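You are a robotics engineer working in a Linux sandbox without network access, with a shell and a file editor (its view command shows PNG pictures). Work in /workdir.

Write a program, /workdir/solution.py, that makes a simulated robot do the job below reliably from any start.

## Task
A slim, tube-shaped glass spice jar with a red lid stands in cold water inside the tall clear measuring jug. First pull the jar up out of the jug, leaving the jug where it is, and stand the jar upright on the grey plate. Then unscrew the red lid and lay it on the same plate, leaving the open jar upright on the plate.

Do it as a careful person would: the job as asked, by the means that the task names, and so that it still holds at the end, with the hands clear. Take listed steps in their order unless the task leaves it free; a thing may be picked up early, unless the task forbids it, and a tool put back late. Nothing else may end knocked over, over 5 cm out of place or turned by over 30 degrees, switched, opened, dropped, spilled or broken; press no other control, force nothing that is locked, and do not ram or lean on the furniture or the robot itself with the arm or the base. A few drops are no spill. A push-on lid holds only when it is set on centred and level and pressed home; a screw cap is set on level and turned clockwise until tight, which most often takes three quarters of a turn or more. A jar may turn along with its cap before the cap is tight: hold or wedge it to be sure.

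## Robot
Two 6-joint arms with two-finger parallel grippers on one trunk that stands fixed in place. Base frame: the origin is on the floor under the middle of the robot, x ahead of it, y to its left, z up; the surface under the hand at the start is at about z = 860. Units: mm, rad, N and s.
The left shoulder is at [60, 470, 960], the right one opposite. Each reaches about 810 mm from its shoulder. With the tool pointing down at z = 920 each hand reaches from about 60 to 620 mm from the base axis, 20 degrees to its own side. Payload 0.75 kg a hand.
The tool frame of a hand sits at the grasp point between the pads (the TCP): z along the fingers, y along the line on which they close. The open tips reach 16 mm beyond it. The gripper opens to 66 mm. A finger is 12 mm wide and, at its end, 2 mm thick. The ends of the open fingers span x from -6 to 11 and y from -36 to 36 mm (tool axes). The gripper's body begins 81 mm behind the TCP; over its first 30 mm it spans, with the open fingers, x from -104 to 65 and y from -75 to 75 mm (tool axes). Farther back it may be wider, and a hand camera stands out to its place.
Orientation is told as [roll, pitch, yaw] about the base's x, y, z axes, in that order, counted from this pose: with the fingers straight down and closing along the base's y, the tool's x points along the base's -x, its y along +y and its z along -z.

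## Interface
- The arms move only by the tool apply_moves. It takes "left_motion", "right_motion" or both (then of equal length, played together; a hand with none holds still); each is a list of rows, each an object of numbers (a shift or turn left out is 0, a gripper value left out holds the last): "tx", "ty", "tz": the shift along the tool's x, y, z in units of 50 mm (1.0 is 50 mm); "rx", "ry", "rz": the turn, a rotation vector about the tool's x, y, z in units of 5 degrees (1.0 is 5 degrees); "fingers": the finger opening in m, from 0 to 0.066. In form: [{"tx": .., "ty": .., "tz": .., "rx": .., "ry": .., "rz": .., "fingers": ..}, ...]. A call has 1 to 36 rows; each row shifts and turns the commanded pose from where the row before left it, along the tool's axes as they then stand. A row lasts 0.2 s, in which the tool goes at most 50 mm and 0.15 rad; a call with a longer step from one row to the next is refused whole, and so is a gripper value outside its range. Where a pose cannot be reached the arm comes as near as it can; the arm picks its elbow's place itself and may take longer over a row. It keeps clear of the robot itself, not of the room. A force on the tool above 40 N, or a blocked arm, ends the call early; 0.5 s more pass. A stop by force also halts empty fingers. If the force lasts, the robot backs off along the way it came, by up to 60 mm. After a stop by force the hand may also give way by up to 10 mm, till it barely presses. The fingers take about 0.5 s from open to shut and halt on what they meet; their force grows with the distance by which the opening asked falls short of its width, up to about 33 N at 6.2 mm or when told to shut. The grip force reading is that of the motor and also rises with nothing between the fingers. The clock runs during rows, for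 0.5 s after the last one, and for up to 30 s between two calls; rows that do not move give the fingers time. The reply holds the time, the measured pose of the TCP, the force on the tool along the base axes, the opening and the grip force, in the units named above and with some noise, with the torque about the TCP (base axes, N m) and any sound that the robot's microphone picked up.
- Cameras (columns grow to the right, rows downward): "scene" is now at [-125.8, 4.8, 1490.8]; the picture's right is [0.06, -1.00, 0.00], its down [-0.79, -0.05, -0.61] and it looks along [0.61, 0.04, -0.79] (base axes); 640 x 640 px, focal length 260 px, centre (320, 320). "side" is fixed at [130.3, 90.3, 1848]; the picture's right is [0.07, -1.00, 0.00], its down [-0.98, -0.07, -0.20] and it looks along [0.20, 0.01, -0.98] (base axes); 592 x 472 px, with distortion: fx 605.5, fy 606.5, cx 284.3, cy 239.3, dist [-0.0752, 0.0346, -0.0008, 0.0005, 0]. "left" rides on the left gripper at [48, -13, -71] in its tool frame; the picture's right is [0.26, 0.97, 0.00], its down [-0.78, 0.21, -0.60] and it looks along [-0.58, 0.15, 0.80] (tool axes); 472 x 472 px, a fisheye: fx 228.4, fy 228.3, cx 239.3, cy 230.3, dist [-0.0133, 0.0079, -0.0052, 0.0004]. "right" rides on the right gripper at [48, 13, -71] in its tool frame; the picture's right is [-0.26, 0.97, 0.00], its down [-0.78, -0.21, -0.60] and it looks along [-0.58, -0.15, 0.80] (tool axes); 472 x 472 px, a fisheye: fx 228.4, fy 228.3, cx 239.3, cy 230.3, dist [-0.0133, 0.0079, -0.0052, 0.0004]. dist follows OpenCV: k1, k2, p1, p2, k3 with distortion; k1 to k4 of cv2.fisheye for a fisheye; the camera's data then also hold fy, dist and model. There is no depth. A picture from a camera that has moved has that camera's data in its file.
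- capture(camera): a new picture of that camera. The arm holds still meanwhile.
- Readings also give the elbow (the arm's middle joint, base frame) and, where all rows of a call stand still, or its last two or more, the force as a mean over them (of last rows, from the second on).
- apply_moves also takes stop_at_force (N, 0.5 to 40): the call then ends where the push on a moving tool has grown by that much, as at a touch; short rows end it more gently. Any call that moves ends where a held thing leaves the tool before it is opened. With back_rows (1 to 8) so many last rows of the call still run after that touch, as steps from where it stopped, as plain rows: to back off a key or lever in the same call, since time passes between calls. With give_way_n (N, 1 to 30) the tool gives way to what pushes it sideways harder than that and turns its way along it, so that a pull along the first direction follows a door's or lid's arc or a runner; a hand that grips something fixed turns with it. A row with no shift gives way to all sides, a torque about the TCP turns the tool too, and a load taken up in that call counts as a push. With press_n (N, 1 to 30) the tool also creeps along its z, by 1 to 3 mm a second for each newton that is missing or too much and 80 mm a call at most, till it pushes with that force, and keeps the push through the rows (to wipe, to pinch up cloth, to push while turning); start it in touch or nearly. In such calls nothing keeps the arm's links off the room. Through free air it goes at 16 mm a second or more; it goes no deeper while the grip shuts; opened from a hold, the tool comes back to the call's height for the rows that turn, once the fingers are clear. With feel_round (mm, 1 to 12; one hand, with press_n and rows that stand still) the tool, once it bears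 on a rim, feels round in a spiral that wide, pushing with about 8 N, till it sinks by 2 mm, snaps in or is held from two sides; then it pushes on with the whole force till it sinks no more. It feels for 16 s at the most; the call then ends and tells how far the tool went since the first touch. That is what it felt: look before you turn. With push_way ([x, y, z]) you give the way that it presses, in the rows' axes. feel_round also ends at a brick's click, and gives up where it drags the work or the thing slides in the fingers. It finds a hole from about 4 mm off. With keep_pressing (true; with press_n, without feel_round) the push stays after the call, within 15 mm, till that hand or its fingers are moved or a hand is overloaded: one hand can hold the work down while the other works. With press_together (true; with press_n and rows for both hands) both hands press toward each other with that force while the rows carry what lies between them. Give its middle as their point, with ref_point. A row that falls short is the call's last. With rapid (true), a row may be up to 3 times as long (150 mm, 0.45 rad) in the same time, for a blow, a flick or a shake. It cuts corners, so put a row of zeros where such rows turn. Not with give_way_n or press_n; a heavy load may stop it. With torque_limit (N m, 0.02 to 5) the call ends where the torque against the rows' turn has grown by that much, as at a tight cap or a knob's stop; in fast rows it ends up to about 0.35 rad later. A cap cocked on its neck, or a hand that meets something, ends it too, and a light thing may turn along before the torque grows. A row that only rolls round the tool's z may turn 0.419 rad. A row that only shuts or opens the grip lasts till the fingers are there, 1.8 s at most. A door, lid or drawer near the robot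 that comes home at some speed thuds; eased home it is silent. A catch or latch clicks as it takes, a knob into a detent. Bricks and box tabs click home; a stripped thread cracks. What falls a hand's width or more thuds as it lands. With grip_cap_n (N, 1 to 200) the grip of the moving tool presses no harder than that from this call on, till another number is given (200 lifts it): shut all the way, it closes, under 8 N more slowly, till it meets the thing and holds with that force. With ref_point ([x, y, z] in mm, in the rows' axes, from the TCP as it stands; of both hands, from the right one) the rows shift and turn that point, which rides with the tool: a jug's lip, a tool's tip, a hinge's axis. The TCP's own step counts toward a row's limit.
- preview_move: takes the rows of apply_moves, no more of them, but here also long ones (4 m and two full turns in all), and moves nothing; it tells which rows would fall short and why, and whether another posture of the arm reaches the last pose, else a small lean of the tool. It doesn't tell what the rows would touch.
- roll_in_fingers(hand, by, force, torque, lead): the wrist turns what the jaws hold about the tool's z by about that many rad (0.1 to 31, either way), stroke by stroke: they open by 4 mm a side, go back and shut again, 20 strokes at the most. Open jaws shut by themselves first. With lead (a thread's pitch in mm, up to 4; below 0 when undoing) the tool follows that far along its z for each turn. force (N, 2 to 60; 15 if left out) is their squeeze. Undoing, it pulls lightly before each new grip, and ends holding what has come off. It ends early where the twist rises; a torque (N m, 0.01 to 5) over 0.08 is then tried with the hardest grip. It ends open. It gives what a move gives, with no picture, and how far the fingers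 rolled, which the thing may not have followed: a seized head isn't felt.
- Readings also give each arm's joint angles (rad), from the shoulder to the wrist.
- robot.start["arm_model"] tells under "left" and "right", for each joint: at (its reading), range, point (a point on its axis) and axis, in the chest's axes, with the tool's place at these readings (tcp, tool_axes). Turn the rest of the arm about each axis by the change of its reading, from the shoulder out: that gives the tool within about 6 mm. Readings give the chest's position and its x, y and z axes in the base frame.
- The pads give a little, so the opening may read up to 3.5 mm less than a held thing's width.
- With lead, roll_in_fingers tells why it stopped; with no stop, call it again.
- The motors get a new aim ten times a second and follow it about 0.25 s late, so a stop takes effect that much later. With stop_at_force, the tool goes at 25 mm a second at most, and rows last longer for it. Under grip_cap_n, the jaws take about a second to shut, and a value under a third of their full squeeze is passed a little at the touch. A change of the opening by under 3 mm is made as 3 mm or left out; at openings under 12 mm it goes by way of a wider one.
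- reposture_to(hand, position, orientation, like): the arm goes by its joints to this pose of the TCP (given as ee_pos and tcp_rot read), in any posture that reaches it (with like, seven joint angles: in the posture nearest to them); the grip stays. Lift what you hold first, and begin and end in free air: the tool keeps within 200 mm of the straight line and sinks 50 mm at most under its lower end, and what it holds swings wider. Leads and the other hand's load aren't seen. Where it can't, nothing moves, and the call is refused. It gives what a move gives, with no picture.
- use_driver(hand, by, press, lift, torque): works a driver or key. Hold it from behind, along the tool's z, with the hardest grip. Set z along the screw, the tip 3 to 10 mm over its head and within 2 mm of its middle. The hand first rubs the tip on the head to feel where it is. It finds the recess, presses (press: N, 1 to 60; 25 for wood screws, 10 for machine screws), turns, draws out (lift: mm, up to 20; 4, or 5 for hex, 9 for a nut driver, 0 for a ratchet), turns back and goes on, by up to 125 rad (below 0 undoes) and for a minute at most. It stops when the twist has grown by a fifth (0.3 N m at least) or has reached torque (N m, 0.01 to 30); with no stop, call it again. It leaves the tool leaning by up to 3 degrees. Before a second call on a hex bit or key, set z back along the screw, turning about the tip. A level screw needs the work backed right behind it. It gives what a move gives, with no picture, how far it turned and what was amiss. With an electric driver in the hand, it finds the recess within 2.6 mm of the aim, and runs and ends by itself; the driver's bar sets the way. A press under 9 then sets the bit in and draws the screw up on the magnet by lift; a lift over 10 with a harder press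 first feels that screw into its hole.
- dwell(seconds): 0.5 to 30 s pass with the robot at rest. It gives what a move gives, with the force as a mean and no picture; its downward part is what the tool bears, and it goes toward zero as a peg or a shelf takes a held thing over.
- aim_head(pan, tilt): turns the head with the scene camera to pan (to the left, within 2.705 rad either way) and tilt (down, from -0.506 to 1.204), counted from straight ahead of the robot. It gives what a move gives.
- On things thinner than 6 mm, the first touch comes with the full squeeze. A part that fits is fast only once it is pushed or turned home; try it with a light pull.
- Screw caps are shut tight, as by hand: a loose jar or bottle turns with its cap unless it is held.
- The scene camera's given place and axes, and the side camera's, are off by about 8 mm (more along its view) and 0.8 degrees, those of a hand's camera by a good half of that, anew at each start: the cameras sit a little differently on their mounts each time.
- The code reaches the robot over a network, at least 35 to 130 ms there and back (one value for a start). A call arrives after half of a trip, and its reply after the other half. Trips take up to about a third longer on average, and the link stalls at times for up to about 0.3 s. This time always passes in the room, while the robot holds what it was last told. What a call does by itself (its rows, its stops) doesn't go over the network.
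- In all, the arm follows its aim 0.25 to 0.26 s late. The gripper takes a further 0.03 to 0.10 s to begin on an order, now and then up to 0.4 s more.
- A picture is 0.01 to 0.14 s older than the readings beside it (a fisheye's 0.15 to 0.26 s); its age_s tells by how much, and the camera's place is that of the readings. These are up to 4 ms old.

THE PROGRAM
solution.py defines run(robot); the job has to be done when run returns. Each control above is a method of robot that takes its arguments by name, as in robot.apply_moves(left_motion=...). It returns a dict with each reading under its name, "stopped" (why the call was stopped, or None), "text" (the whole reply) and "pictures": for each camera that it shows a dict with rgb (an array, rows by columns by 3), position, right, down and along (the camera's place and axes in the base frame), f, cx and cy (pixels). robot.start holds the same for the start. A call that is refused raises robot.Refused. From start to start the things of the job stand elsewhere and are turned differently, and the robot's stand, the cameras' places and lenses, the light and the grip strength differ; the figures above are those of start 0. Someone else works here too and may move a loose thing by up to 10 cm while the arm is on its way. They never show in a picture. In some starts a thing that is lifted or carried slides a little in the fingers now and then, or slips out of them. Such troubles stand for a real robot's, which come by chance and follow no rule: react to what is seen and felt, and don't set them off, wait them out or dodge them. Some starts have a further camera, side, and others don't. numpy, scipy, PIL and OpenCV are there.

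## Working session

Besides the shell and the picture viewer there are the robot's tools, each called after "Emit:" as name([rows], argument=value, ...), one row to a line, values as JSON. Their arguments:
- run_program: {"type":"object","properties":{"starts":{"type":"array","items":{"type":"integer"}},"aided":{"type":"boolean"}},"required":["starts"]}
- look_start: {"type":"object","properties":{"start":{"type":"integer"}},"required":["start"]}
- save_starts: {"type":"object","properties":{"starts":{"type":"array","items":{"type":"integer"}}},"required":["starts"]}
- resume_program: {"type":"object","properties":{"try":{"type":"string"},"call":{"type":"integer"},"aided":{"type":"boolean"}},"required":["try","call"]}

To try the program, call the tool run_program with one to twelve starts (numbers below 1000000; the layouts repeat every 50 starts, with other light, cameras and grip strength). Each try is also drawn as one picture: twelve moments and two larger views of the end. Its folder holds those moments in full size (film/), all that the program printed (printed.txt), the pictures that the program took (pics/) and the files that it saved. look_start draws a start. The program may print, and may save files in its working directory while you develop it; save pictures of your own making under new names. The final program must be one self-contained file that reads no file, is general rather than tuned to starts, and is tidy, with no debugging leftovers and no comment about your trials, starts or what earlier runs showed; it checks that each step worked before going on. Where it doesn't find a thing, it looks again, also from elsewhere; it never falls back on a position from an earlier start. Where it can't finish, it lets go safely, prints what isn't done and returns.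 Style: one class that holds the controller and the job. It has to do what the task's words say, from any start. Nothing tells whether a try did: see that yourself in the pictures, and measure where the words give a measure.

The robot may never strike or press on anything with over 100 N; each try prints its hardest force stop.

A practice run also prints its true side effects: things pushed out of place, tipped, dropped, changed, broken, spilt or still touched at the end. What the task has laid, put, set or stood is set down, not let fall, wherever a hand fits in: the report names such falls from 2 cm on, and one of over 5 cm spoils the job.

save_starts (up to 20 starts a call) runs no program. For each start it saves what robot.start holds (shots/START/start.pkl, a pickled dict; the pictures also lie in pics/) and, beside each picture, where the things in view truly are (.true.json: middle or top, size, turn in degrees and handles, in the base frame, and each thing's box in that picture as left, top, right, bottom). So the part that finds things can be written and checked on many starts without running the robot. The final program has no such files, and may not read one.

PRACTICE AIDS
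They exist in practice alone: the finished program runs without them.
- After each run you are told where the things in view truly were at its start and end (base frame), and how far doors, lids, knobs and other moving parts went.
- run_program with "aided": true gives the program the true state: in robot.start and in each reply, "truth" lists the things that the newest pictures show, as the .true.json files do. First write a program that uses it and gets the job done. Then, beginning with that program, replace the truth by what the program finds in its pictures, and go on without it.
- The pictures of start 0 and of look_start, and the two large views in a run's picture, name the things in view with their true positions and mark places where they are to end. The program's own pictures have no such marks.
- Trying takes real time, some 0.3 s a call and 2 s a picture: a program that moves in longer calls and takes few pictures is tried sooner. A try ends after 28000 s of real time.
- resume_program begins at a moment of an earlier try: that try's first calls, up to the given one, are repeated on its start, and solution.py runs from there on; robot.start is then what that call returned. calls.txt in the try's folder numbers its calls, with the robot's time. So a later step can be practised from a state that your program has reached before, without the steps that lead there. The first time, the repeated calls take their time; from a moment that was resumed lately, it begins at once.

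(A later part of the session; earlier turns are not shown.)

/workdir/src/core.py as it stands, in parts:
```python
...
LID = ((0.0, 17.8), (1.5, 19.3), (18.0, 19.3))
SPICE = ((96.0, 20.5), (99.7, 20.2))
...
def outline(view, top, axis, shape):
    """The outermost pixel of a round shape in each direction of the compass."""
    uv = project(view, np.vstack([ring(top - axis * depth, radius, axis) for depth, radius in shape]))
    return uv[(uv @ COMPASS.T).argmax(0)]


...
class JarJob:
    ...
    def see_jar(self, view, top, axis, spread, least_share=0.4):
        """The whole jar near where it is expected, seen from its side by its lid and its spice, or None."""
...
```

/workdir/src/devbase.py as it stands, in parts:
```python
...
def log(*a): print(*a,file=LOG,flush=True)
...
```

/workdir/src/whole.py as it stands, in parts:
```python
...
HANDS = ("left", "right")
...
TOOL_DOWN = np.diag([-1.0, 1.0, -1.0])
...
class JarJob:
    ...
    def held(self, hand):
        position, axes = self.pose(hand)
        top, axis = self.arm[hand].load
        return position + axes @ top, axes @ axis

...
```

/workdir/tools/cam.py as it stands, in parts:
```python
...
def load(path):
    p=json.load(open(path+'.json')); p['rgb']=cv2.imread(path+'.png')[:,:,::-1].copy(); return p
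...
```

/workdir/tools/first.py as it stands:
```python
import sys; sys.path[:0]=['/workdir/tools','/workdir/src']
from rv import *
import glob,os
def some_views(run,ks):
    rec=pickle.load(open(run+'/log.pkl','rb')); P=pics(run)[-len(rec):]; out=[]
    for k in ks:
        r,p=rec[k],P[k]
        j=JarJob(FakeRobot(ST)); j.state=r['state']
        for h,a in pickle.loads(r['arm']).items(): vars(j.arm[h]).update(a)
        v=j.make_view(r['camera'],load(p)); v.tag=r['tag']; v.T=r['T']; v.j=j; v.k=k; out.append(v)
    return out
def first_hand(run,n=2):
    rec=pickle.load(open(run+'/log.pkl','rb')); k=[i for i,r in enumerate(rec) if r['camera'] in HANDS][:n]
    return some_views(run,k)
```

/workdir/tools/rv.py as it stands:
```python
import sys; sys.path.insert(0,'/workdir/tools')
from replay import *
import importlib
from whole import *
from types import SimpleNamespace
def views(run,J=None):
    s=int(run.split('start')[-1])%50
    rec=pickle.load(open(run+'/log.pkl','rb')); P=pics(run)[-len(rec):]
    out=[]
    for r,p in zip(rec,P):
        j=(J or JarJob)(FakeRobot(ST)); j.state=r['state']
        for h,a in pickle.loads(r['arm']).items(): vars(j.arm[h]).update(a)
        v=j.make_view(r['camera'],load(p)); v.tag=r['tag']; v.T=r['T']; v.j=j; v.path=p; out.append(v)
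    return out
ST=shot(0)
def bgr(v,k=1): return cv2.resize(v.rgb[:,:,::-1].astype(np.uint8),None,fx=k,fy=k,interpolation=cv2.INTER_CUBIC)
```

```bash
cd /workdir && for d in runs/032_start*; do echo "== $d $(grep -h 'TOPPLE\|MADE' $d/log.txt | tr '\n' ' ' | cut -c1-200)"; grep -h "grip \|before" $d/log.txt | tail -2 | cut -c1-220; done; grep -v "     red\|     plate" runs/032_start22/log.txt | sed -n '/MARK topple/,$p' | cut -c1-250 | head -70
```

```text
== runs/032_start12 TOPPLE 2 -88.09721107980975 MADE lid [ 465 -241  898] t83 y178 | jar [ 468 -197  892] t83 y178 [476.0, -135.0, 870.0] 
   grip right 207.9 [ 468.4 -226.5  896.7] z [ -0.1  -0.1 -57.3] F [4.0, 3.1, 6.6] T [0.15, 0.2, 0.0] op 41.0 32.8 lid [ 466 -241  897] t84 y178 | jar [ 468 -197  892] t84 y178
   before right 244.1 [ 476.  -126.7  935.6] z [ 43.2  35.7 -12.1] F [4.8, 4.5, -3.5] T [0.31, -0.41, 0.0] op 41.0 32.9 lid [ 473 -135  962] t6 y-42 | jar [ 476 -133  917] t6 y-42
== runs/032_start14 TOPPLE 0 12.60272063294885 MADE lid [ 573 -104  906] t78 y102 | jar [ 530 -110  897] t78 y102 [460.0, -139.0, 870.0] 
   grip right 197.5 [ 548.3 -111.5  902.8] z [ 12.9   9.7 -55. ] F [-7.4, -4.7, 3.2] T [-0.07, -0.08, -0.01] op 41.1 33.5 lid [ 572 -102  906] t78 y103 | jar [ 529 -109  897] t78 y103
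   before right 232.6 [ 489.3 -140.4  933.7] z [45.5 34.6 -4.2] F [1.7, 1.2, -0.6] T [0.26, -0.32, -0.01] op 41.1 32.5 lid [ 480 -121  962] t8 y143 | jar [ 477 -126  918] t8 y143
== runs/032_start2 TOPPLE 1 -6.713781682323433 MADE lid [550  65 898] t83 y127 | jar [513  42 893] t83 y127 [459.0, 11.0, 870.0] 
   grip left 214.0 [530.9  50.2 899.5] z [ 21.5  -7.8 -52.5] F [-19.3, 19.6, 0.4] T [-0.18, -0.36, -0.09] op 41.1 33.0 lid [552  61 898] t84 y123 | jar [513  41 893] t84 y123
   before left 250.6 [460.4   0.7 942.7] z [ 37.7 -43.1  -1.3] F [-2.3, 3.9, -0.1] T [-0.3, -0.31, -0.07] op 41.1 33.2 lid [471  -2 962] t11 y98 | jar [465   3 918] t11 y98
== runs/032_start22 TOPPLE 0 -98.56293760906877 MADE lid [ 402 -157  899] t82 y176 | jar [ 406 -113  893] t82 y176 [401.0, -50.0, 870.0] 
   grip right 186.3 [ 406.6 -138.1  896.2] z [ -0.2  -0.2 -57.3] F [-0.8, -0.5, 4.7] T [0.1, -0.19, 0.04] op 40.9 33.1 lid [ 406 -156  899] t83 y178 | jar [ 409 -112  893] t83 y178
   before right 221.3 [399.9 -44.4 945.9] z [ 25.4  39.6 -32.7] F [-1.0, 1.3, 2.7] T [0.17, 0.03, -0.04] op 40.9 32.7 lid [406 -51 961] t15 y-26 | jar [395 -55 918] t15 y-26
== runs/032_start25 TOPPLE 1 -37.35586733823218 MADE lid [ 531 -129  900] t82 y-138 | jar [ 496 -101  894] t82 y-138 [461.0, -56.0, 870.0] 
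   grip right 204.4 [ 512.5 -119.   898.5] z [  4.8   3.8 -57. ] F [-4.6, -2.8, 4.0] T [-0.21, 0.02, -0.04] op 40.5 32.9 lid [ 529 -130  900] t82 y-139 | jar [ 495 -102  894] t82 y-139
   before right 240.2 [481.2 -55.3 935. ] z [40.6 40.1 -5.2] F [-3.2, -2.8, 0.9] T [0.26, -0.19, 0.03] op 40.5 32.6 lid [471 -44 961] t3 y-104 | jar [473 -45 917] t3 y-104
== runs/032_start28 TOPPLE 0 153.03490239284068 MADE lid [314  96 898] t83 y-120 | jar [352  73 893] t83 y-120 [404.0, 40.0, 870.0] 
   grip left 165.7 [334.8  89.5 897. ] z [  2.5   4.9 -57. ] F [7.8, -11.4, 11.9] T [0.22, 0.17, 0.06] op 41.2 32.7 lid [314  96 897] t84 y-120 | jar [352  73 892] t84 y-120
   before left 205.6 [409.8  42.4 932.4] z [ 36.3 -44.1  -4.7] F [-1.4, 0.5, -2.6] T [-0.46, -0.32, 0.08] op 41.2 32.7 lid [403  38 962] t4 y53 | jar [406  37 917] t4 y53
== runs/032_start3 TOPPLE 2 175.06020706572397 MADE lid [ 514 -145  899] t83 y132 | jar [ 475 -167  893] t83 y132 [437.0, -189.0, 870.0] 
   grip right 212.1 [ 494.1 -153.   900.5] z [ -0.1  -0.  -57.3] F [2.5, 3.4, 7.6] T [-0.22, 0.3, 0.05] op 41.8 33.0 lid [ 514 -145  898] t83 y131 | jar [ 476 -168  893] t83 y131
   before right 244.6 [ 444.7 -194.4  946.9] z [46.5 33.  -5.8] F [1.7, 1.9, -3.1] T [0.32, -0.38, -0.06] op 41.8 32.6 lid [ 451 -187  961] t2 y-174 | jar [ 453 -188  917] t2 y-174
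== runs/032_start31 TOPPLE 2 -170.39009734286552 MADE lid [379 -71 896] t85 y89 | jar [423 -66 892] t85 y89 [455.0, -47.0, 870.0] 
   grip right 259.3 [406.1 -64.8 889.7] z [ -0.5  -0.5 -57.3] F [-9.0, -11.3, 0.0] T [0.45, -0.24, 0.0] op 40.5 33.2 lid [379 -74 896] t85 y90 | jar [423 -68 892] t85 y90
   before right 292.8 [444.5 -29.7 951.1] z [ 34.6  39.5 -22.9] F [-1.0, -0.4, -0.8] T [0.46, -0.38, -0.02] op 41.1 33.7 lid [458 -46 962] t7 y-91 | jar [459 -40 918] t7 y-91
== runs/032_start36 TOPPLE 2 61.164013755040145 TOPPLE FAIL stopped in row 9 (right hand): the held thing left the tool; the commanded pose is now the measured one 
   grip right 143.0 [ 443.9 -140.7  969.4] z [ -0.1  -0.3 -57.3] F [-1.7, -0.6, 5.4] T [-0.11, -0.12, -0.04] op 37.7 32.6 lid [ 440 -142  961] t1 y172 | jar [ 439 -141  916] t1 y172
   before right 173.0 [ 437.5 -157.3  969.5] z [  0.1  -0.2 -57.3] F [-14.1, -12.4, -4.3] T [0.39, -0.39, -0.03] op 37.7 32.7 lid [ 433 -158  961] t1 y171 | jar [ 433 -158  916] t1 y171
== runs/032_start39 TOPPLE 0 61.73743415862837 MADE lid [ 449 -249  898] t83 y152 | jar [ 427 -288  893] t83 y152 [404.0, -345.0, 870.0] 
   grip right 213.7 [ 435.  -278.9  894.2] z [ -0.8  -0.4 -57.3] F [-9.4, -7.0, 0.3] T [0.15, -0.06, 0.02] op 40.3 33.0 lid [ 448 -248  898] t83 y152 | jar [ 426 -287  893] t83 y152
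   before right 248.6 [ 406.  -331.3  920.6] z [52.7 21.1 -7.9] F [3.6, 2.2, -8.8] T [0.14, -0.12, -0.05] op 40.3 33.2 lid [ 397 -337  962] t0 y123 | jar [ 397 -338  917] t0 y123
== runs/032_start4 TOPPLE 2 -141.60597902822846 MADE lid [ 337 -346  899] t83 y132 | jar [ 372 -319  894] t83 y132 [408.0, -278.0, 870.0] 
   grip right 223.5 [ 356.  -336.7  897.9] z [ -0.4  -0.2 -57.3] F [-1.0, -0.1, 7.2] T [0.03, -0.27, 0.03] op 40.6 32.7 lid [ 339 -348  899] t82 y133 | jar [ 373 -320  893] t83 y133
   before right 262.8 [ 406.6 -267.3  937.7] z [49.  29.  -6.3] F [1.6, 0.1, -10.2] T [0.27, -0.47, 0.11] op 40.6 33.4 lid [ 412 -279  961] t3 y-33 | jar [ 413 -278  917] t3 y-33
== runs/032_start8 TOPPLE 0 46.51668022929276 MADE lid [455 -95 898] t83 y154 | jar [ 430 -131  893] t83 y154 [387.0, -176.0, 870.0] 
   grip right 196.4 [ 441.6 -121.3  899.9] z [  0.1   3.5 -57.2] F [5.4, 5.7, 9.1] T [-0.37, 0.24, 0.1] op 41.6 33.3 lid [456 -95 898] t84 y154 | jar [ 430 -130  893] t84 y154
   before right 231.8 [ 392.  -173.7  926.9] z [42.3 38.1 -6.5] F [-0.9, 0.0, -4.6] T [0.41, -0.33, -0.11] op 41.6 32.2 lid [ 388 -169  961] t2 y-174 | jar [ 388 -171  917] t2 y-174
== MARK topple call 72 t 99.8
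   settle r [ 366.4 -108.7 1077. ] [-0.2  0.8 -1.5] lead [ 0.9 -1.2  5.9]
  look #15 right lid [415 -50 961] t0 y-179 | jar [415 -50 916] t0 y-179
TOPPLE 0 -98.56293760906877
   settle r [ 428.8  -14.  1011.4] [-0.4  0.4  1.3] lead [ 1.3 -1.6  4.6]
   rise right 110.0 [419.2 -84.  962.8] z [ -0.5  -0.6 -57.3] F [1.7, 2.7, 0.9] T [0.33, -0.21, 0.02] op 0.0 25.7 lid [ 402 -157  899] t82 y176 | jar [ 406 -113  893] t82 y176
  look #16 scene lid [ 402 -157  899] t82 y176 | jar [ 406 -113  893] t82 y176
MADE lid [ 402 -157  899] t82 y176 | jar [ 406 -113  893] t82 y176 [401.0, -50.0, 870.0]
== MARK fallen call 81 t 116.4
== MARK stand_jar_again call 81 t 116.4
  look #17 scene lid [ 402 -157  899] t82 y176 | jar [ 406 -113  893] t82 y176
  look #18 scene lid [ 402 -157  899] t82 y176 | jar [ 406 -113  893] t82 y176
  look #19 side lid [ 402 -157  899] t82 y176 | jar [ 406 -113  893] t82 y176
   settle l [ 342.7  217.6 1150. ] [-2.7  1.   0.3] lead [ 0.4 -1.5 -4.7]
  look #20 left lid [ 402 -157  899] t82 y176 | jar [ 406 -113  893] t82 y176
   rise right 122.5 [ 425.5  -81.2 1046.2] z [  7.6   8.3 -56.2] F [9.3, 10.4, 2.0] T [-0.15, 0.1, -0.03] op 65.5 0.1 lid [ 402 -157  899] t82 y176 | jar [ 406 -113  893] t82 y176
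   settle r [ 342.7 -217.6 1150. ] [ 1.8 -1.   5.1] lead [-0.5 -0.6 -0.5]
  look #21 right lid [ 402 -157  899] t82 y176 | jar [ 406 -113  893] t82 y176
   settle r [ 507.3 -313.8 1077. ] [ 0.8  1.2 -3. ] lead [-1.3 -1.8  2.5]
  look #22 right lid [ 402 -157  899] t82 y176 | jar [ 406 -113  893] t82 y176
   rise right 135.4 [ 508.1 -312.6 1074. ] z [ -0.3   0.  -57.3] F [-5.3, -0.7, -0.1] T [0.18, -0.39, -0.01] op 65.5 0.0 lid [ 402 -157  899] t82 y176 | jar [ 406 -113  893] t82 y176
   settle l [ 341.8   37.3 1151.5] [ 0.5  0.7 -3.7] lead [-0.1 -2.2 -0.9]
  look #23 left lid [ 402 -157  899] t82 y176 | jar [ 406 -113  893] t82 y176
   settle r [ 341.8  -37.3 1151.5] [-1.9 -1.5  0.9] lead [ 0.6 -0.2  1.7]
  look #24 right lid [ 402 -157  899] t82 y176 | jar [ 406 -113  893] t82 y176
   settle l [ 432.4  127.8 1151.4] [ 0.5 -0.5  6.8] lead [-0.6 -1.8 -7.7]
  look #25 left lid [ 402 -157  899] t82 y176 | jar [ 406 -113  893] t82 y176
   settle r [ 432.4 -127.8 1151.4] [-0.8 -0.5  1. ] lead [1.4 0.3 0.7]
  look #26 right lid [ 402 -157  899] t82 y176 | jar [ 406 -113  893] t82 y176
  look #27 scene lid [ 402 -157  899] t82 y176 | jar [ 406 -113  893] t82 y176
  look #28 side lid [ 402 -157  899] t82 y176 | jar [ 406 -113  893] t82 y176
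   settle r [ 387.1 -182.3 1077. ] [ 1.4 -0.1 -1.5] lead [-0.   0.4  2.2]
  look #29 right lid [ 402 -157  899] t82 y176 | jar [ 406 -113  893] t82 y176
   settle r [ 412.3 -141.2  977. ] [-1.1  0.1  1.5] lead [1.  0.3 0.7]
  look #30 right lid [ 402 -157  899] t82 y176 | jar [ 406 -113  893] t82 y176
   settle r [ 407.3 -136.6  942.7] [ 0.6  0.3 -0.3] lead [ 0.5 -0.   1.1]
  look #31 right lid [ 402 -157  899] t82 y176 | jar [ 406 -113  893] t82 y176
   ease r [ 406.  -136.   897.6] [ 0.7 -1.4  0.8] lead [ 0.5 -0.   1.1]
   grip right 186.3 [ 406.6 -138.1  896.2] z [ -0.2  -0.2 -57.3] F [-0.8, -0.5, 4.7] T [0.1, -0.19, 0.04] op 40.9 33.1 lid [ 406 -156  899] t83 y178 | jar [ 409 -112  893] t83 y178
   settle r [ 406.6 -138.1 1040.9] [ 0.6  0.2 -1.3] lead [-0.1 -0.2  2.4]
  look #32 right lid [ 298 -192 1063] t5 y-28 | jar [ 302 -191 1019] t5 y-28
   settle r [267.6 -63.5 980.1] [-2.8 -4.5 -8.7] [-0.5  1.2 -0.6] lead [3.4 3.3 9.2]
  look #33 right lid [274 -70 996] t9 y-15 | jar [268 -70 952] t9 y-15
  look #34 scene lid [275 -70 996] t9 y-15 | jar [268 -70 952] t9 y-15
   settle r [397.7 -44.1 977.1] [1.7 4.  5.6] [-1.1  0.2 -0.2] lead [ 2.7 -0.9  3.9]
  look #35 scene lid [402 -50 991] t15 y-26 | jar [391 -55 948] t15 y-26
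   before right 221.3 [399.9 -44.4 945.9] z [ 25.4  39.6 -32.7] F [-1.0, 1.3, 2.7] T [0.17, 0.03, -0.04] op 40.9 32.7 lid [406 -51 961] t15 y-26 | jar [395 -55 918] t15 y-26
   let go right 223.3 [399.8 -44.7 945.8] z [ 25.3  39.5 -32.9] F [-2.1, -2.2, 0.8] T [-0.04, -0.05, -0.14] op 66.1 0.2 lid [383 -58 961] t1 y-25 | jar [383 -59 916] t1 y-25
   down right 18/17.9/3 15/16.1/2 12/13.0/2 9/10.6/2 6/7.0/2 3/7.1/3 0/6.7/4
   rise right 223.3 [399.8 -44.7 945.8] z [ 25.3  39.5 -32.9] F [-2.1, -2.2, 0.8] T [-0.04, -0.05, -0.14] op 66.1 0.2 lid [383 -58 961] t1 y-25 | jar [383 -59 916] t1 y-25
   KEY right hand out of reach, approached as far as the arm can row 13 (row 13: joint 6 at its end (1 is at the shoulder); short by 2.0 mm and 0.105 rad)
UNFINISHED stand_jar Unfinished('right hand out of reach, approached as far as the arm can') play < play < move < move < rise < rise < withdraw < stand_jar < f
   rise right 229.8 [ 403.   -46.5 1061.2] z [ 20.2  32.8 -42.4] F [-4.6, -6.2, -1.4] T [0.15, -0.01, 0.0] op 66.1 0.1 lid [382 -60 961] t0 y-25 | jar [382 -60 916] t0 y-25
   KEY right hand out of reach, approached as far as the arm can row 6 (row 6: joint 6 at its end (1 is at the shoulder); short by 11.0 mm and 0.017 rad)
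   KEY right hand out of reach, approached as far as the arm can row 1 (row 1: joint 6 at its end (1 is at the shoulder); short by 10.0 mm and 0.035 rad)
== MARK stand_jar_again call 158 t 235.5
  look #36 scene lid [382 -60 961] t0 y-25 | jar [382 -60 916] t0 y-25
  look #37 scene lid [382 -60 961] t0 y-25 | jar [382 -60 916] t0 y-25
   KEY right hand out of reach, approached as far as the arm can row 1 (row 1: joint 6 at its end (1 is at the shoulder); short by 7.0 mm and 0.052 rad)
UNFINISHED stand_jar Unfinished('right hand out of reach, approached as far as the arm can') play < play < settle < settle < hover < find < fetch_jar < stand_jar < f
   KEY right hand out of reach, approached as far as the arm can row 1 (row 1: joint 6 at its end (1 is at the shoulder); short by 10.0 mm and 0.035 rad)
   KEY right hand out of reach, approached as far as the arm can row 1 (row 1: joint 6 at its end (1 is at the shoulder); short by 10.0 mm and 0.035 rad)
== MARK stand_jar_again call 169 t 245.1
  look #38 scene lid [382 -60 961] t0 y-25 | jar [382 -60 916] t0 y-25
  look #39 scene lid [382 -60 961] t0 y-25 | jar [382 -60 916] t0 y-25
   KEY right hand out of reach, approached as far as the arm can row 1 (row 1: joint 6 at its end (1 is at the shoulder); short by 7.0 mm and 0.052 rad)
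UNFINISHED stand_jar Unfinished('right hand out of reach, approached as far as the arm can') play < play < settle < settle < hover < find < fetch_jar < stand_jar < f
   KEY right hand out of reach, approached as far as the arm can row 1 (row 1: joint 6 at its end (1 is at the shoulder); short by 11.0 mm and 0.035 rad)
   KEY right hand out of reach, approached as far as the arm can row 1 (row 1: joint 6 at its end (1 is at the shoulder); short by 10.0 mm and 0.035 rad)
== MARK end call 180 t 254.4
```

```bash
cd /workdir && for s in 22 31 12 2 14; do echo == $s; tac runs/032_start$s/log.txt | sed -n '/before/,/grip /p' | head -16 | tac | grep -v "plate" | cut -c1-200; done; python3 - <<'E'
import pickle,glob,numpy as np
import sys; sys.path.insert(0,'src')
from whole import *
D=[]
for f in glob.glob('runs/03[012]_*/log.pkl'):
    for r in pickle.load(open(f,'rb')):
        for h in HANDS:
            s=r['state']; z=(Rotation.from_euler('xyz',s[h+'_tcp_rot']).as_matrix()@TOOL_DOWN)[2,2]; q=s[h+'_joint angles']; D.append((z,q[5],q[4]))
D=np.array(D); print(np.histogram(D[D[:,0]<-0.5,1],np.arange(-2,2.3,.2))); print(np.histogram(D[D[:,0]>-0.5,1],np.arange(-2,2.3,.2))[0]); print(np.histogram(abs(D[:,2]),np.arange(0,3.3,.3))[0])
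E
```

```text
== 22
  look #13 scene lid [ 408  -47 1002] t2 y-179 | jar [409 -47 958] t2 y-179
   before right 86.9 [405.8 -36.6 921.4] z [ 34.3  43.4 -14.9] F [0.5, 0.9, -0.5] T [0.43, -0.31, 0.06] op 40.2 33.1 lid [413 -48 961] t1 y-179 | jar [414 -49 917] t1 y-179
   grip right 186.3 [ 406.6 -138.1  896.2] z [ -0.2  -0.2 -57.3] F [-0.8, -0.5, 4.7] T [0.1, -0.19, 0.04] op 40.9 33.1 lid [ 406 -156  899] t83 y178 | jar [ 409 -112  893] t83 y178
   settle r [ 406.6 -138.1 1040.9] [ 0.6  0.2 -1.3] lead [-0.1 -0.2  2.4]
  look #32 right lid [ 298 -192 1063] t5 y-28 | jar [ 302 -191 1019] t5 y-28
     red right [ 311.8 -162.5 1093.3] [-5.6  8.6] -> [ 304.1 -170.1 1089.2] [-13.2  -0.9] 0.70
   settle r [267.6 -63.5 980.1] [-2.8 -4.5 -8.7] [-0.5  1.2 -0.6] lead [3.4 3.3 9.2]
  look #33 right lid [274 -70 996] t9 y-15 | jar [268 -70 952] t9 y-15
     red right [ 279.6  -46.4 1017.7] [-0.1 -0.4] -> [ 276.9  -52.9 1014.7] [-3.1 -7.8] 0.67
  look #34 scene lid [275 -70 996] t9 y-15 | jar [268 -70 952] t9 y-15
   settle r [397.7 -44.1 977.1] [1.7 4.  5.6] [-1.1  0.2 -0.2] lead [ 2.7 -0.9  3.9]
  look #35 scene lid [402 -50 991] t15 y-26 | jar [391 -55 948] t15 y-26
   before right 221.3 [399.9 -44.4 945.9] z [ 25.4  39.6 -32.7] F [-1.0, 1.3, 2.7] T [0.17, 0.03, -0.04] op 40.9 32.7 lid [406 -51 961] t15 y-26 | jar [395 -55 918] t15 y-26
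== 31
     red right [ 445.5  -49.1 1104.2] [-7.  -7.5] -> [ 441.4  -53.6 1109.3] [-7.  -7.5] 0.23
   settle r [ 432.2  -51.4 1001.1] [-0.  -0.9  2.8] lead [1.1 0.1 4.9]
   before right 176.8 [ 432.2  -52.3 1003.9] z [ 38.8  20.4 -36.8] F [-1.6, -1.3, 1.8] T [0.17, -0.11, 0.26] op 38.1 33.1 lid [440 -69 994] t29 y33 | jar [462 -66 955] t29 y33
   grip right 259.3 [406.1 -64.8 889.7] z [ -0.5  -0.5 -57.3] F [-9.0, -11.3, 0.0] T [0.45, -0.24, 0.0] op 40.5 33.2 lid [379 -74 896] t85 y90 | jar [423 -68 892] t85 y90
   settle r [ 406.2  -64.7 1027.4] [-0.4  1.5 -6.1] lead [-0.2 -0.8  7.6]
  look #47 right lid [ 330 -220 1066] t11 y-96 | jar [ 335 -213 1022] t11 y-96
     red right [ 319.7 -189.9 1084. ] [6.7 9.6] -> [ 315.9 -196.3 1081.5] [-3.  -2.5] 0.65
   settle r [318.3 -41.2 981.2] [-3.4 -3.2 -9.7] [1.1 0.9 0.7] lead [2.3 2.3 9. ]
  look #48 right lid [335 -56 993] t10 y-81 | jar [336 -48 949] t10 y-81
     red right [ 324.   -31.6 1007.6] [2.8 2.8] -> [ 322.   -36.  1005.3] [-0.7 -3. ] 0.81
  look #49 scene lid [335 -56 993] t10 y-81 | jar [336 -48 949] t10 y-81
   settle r [440.4 -31.5 983.6] [-2.   0.3 -2.1] lead [ 4.3  1.9 11.1]
  look #50 scene lid [452 -47 992] t7 y-90 | jar [452 -42 948] t7 y-90
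   before right 292.8 [444.5 -29.7 951.1] z [ 34.6  39.5 -22.9] F [-1.0, -0.4, -0.8] T [0.46, -0.38, -0.02] op 41.1 33.7 lid [458 -46 962] t7 y-91 | jar [459 -40 918] t7 y-91
== 12
     red right [ 461.8 -155.2 1103.7] [-12.2  -9.8] -> [ 459.8 -154.8 1108.3] [-12.2  -9.8] 0.36
   settle r [ 472.6 -181.8 1004. ] [ 1.  -1.6  0.8] lead [ 0.9 -0.7  5.2]
   before right 140.7 [ 473.6 -183.4 1004.8] z [  5.   31.2 -47.8] F [1.7, 2.0, 4.5] T [-0.09, -0.06, -0.03] op 37.7 33.1 lid [ 474 -178  999] t30 y174 | jar [ 475 -156  961] t30 y174
   grip right 207.9 [ 468.4 -226.5  896.7] z [ -0.1  -0.1 -57.3] F [4.0, 3.1, 6.6] T [0.15, 0.2, 0.0] op 41.0 32.8 lid [ 466 -241  897] t84 y178 | jar [ 468 -197  892] t84 y178
   settle r [ 468.4 -226.5 1044.1] [ 1.6  0.1 -3.3] lead [-0.5 -1.4  7. ]
  look #33 right lid [ 350 -244 1077] t2 y-43 | jar [ 349 -244 1032] t2 y-43
     red right [ 359.9 -239.9 1077.3] [8.1 5.7] -> [ 358.8 -240.7 1076.2] [5.1 3.9] 0.82
   settle r [ 332.7 -112.9  987. ] [-3.  -2.3 -8.2] [ 0.2 -0.4 -1. ] lead [2.8 2.6 9.2]
  look #34 right lid [ 331 -120 1012] t6 y-29 | jar [ 334 -116  967] t6 y-29
     red right [ 334.5 -112.7 1013.4] [1.1 0.2] -> [ 333.  -113.1 1012.6] [-0.5 -0.8] 0.92
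  look #35 scene lid [ 331 -120 1011] t6 y-29 | jar [ 334 -116  967] t6 y-29
   settle r [ 472.8 -128.2  981.6] [-1.3  1.4 -1.2] lead [ 4.1  1.2 10.4]
  look #36 scene lid [ 468 -135 1006] t6 y-41 | jar [ 471 -132  962] t6 y-41
   before right 244.1 [ 476.  -126.7  935.6] z [ 43.2  35.7 -12.1] F [4.8, 4.5, -3.5] T [0.31, -0.41, 0.0] op 41.0 32.9 lid [ 473 -135  962] t6 y-42 | jar [ 476 -133  917] t6 y-42
== 2
     red left [ 449.6   27.  1105.1] [-6.1  6.9] -> [ 447.1   33.6 1110.3] [-6.1  6.9] 0.33
   settle l [487.9  22.9 992.5] [ 2.  -0.8 -0.9] lead [-2.9 -1.9 -2.2]
   before left 124.7 [489.9  22.1 991.6] z [  4.  -32.  -47.3] F [-5.1, 5.0, 0.3] T [-0.24, -0.25, 0.1] op 38.1 32.6 lid [486  23 981] t20 y164 | jar [473  15 939] t20 y164
   grip left 214.0 [530.9  50.2 899.5] z [ 21.5  -7.8 -52.5] F [-19.3, 19.6, 0.4] T [-0.18, -0.36, -0.09] op 41.1 33.0 lid [552  61 898] t84 y123 | jar [513  41 893] t84 y123
   settle l [ 528.    53.5 1052.4] [-0.1 -0.8 -5.6] lead [-1.8 -2.6 -0.9]
  look #37 left lid [ 317  182 1065] t27 y96 | jar [ 305  198 1025] t27 y96
     red left [ 312.1  175.6 1074.2] [ 11.2 -21.1] -> [ 313.   175.8 1073.5] [ 13.5 -22.4] 0.88
   settle l [332.7  -5.3 991.1] [ -0.3   3.  -10.7] [-0.   1.  -0.2] lead [ 0.4 -4.1 10.9]
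  look #38 left lid [ 343   -8 1010] t11 y88 | jar [337  -2 967] t11 y88
     red left [ 336.9  -10.7 1018.6] [ 6.4 -8.3] -> [ 335.7  -11.9 1017.8] [ 4.6 -8.7] 0.85
  look #39 scene lid [ 343   -9 1010] t11 y88 | jar [337  -2 967] t11 y88
   settle l [460.2   2.9 978.4] [ 0.  -0.3 -3.1] [-0.6 -0.4 -0.3] lead [ 1.  -3.4 14.3]
  look #40 scene lid [471   0 997] t11 y98 | jar [464   5 953] t11 y98
   before left 250.6 [460.4   0.7 942.7] z [ 37.7 -43.1  -1.3] F [-2.3, 3.9, -0.1] T [-0.3, -0.31, -0.07] op 41.1 33.2 lid [471  -2 962] t11 y98 | jar [465   3 918] t11 y98
== 14
  look #14 scene lid [ 462 -133 1002] t3 y156 | jar [ 464 -133  957] t3 y156
   before right 89.2 [ 481.  -145.   918.2] z [ 43.7  33.7 -15.5] F [1.8, -0.6, 0.1] T [0.24, -0.36, 0.06] op 40.5 32.9 lid [ 468 -131  961] t3 y155 | jar [ 470 -132  917] t3 y155
   grip right 197.5 [ 548.3 -111.5  902.8] z [ 12.9   9.7 -55. ] F [-7.4, -4.7, 3.2] T [-0.07, -0.08, -0.01] op 41.1 33.5 lid [ 572 -102  906] t78 y103 | jar [ 529 -109  897] t78 y103
   settle r [ 544.  -115.1 1062.4] [ 1.2  1.1 -4.2] lead [-0.5 -1.7  8.2]
  look #33 right lid [ 350 -219 1075] t21 y144 | jar [ 339 -231 1034] t21 y144
     red right [ 362.1 -230.5 1076.9] [15.8 11.7] -> [ 363.2 -229.  1077.8] [17.4 14.7] 1.00
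   settle r [350.6 -95.4 982.3] [-5.2 -2.5 -8.1] [0.8 0.4 0.3] lead [4.5 2.1 7.8]
  look #34 right lid [ 340  -78 1010] t9 y158 | jar [337 -84 966] t9 y158
     red right [ 356.4  -89.5 1012.9] [8.5 7.4] -> [ 356.5  -87.8 1014.6] [7.2 9. ] 0.93
  look #35 scene lid [ 340  -78 1010] t9 y158 | jar [337 -84 966] t9 y158
   settle r [ 486.  -140.6  973.4] [ 1.4  1.7 -0.7] lead [3.1 0.4 8.6]
  look #36 scene lid [ 479 -120 1001] t9 y143 | jar [ 475 -126  957] t9 y143
   before right 232.6 [ 489.3 -140.4  933.7] z [45.5 34.6 -4.2] F [1.7, 1.2, -0.6] T [0.26, -0.32, -0.01] op 41.1 32.5 lid [ 480 -121  962] t8 y143 | jar [ 477 -126  918] t8 y143
(array([   0,    0,    0,    0,    2,    2,    0,    0,    0,    1,    0,
          0,    0,    2,    5,   15,  113,  366, 1235,  138,    0]), array([-2.0000000e+00, -1.8000000e+00, -1.6000000e+00, -1.4000000e+00,
       -1.2000000e+00, -1.0000000e+00, -8.0000000e-01, -6.0000000e-01,
       -4.0000000e-01, -2.0000000e-01, -4.4408921e-16,  2.0000000e-01,
        4.0000000e-01,  6.0000000e-01,  8.0000000e-01,  1.0000000e+00,
        1.2000000e+00,  1.4000000e+00,  1.6000000e+00,  1.8000000e+00,
        2.0000000e+00,  2.2000000e+00]))
[  0   0   0   0   0 117  66  63  85  10   0   0   0   0   0   0   0   0
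   0   0   0]
[2208    4    3    0    0    0    0    1    0    4]
```

```bash
cd /workdir && python3 - <<'E'
import sys; sys.path[:0]=['/workdir/tools','/workdir/src']
from first import *
ims=[]
for run,ks in (('032_start22',(31,32,33)),('032_start31',(46,47,48))):
    row=[]
    for v in some_views('runs/'+run,ks):
        im=bgr(v).copy(); h=v.camera
        if v.j.arm[h].load:
            t,a=v.j.held(h)
            for p in outline(v,t,a,LID+SPICE): cv2.circle(im,tuple(p.astype(int).tolist()),2,(0,255,255),-1)
            s=v.j.see_jar(v,t,a,25.)
            if s:
                for p in outline(v,*s,LID+SPICE): cv2.circle(im,tuple(p.astype(int).tolist()),2,(0,255,0),-1)
        row.append(im)
    ims.append(np.hstack(row))
cv2.imwrite('out/m.png',np.vstack(ims))
E
```

```text
(no output)
```

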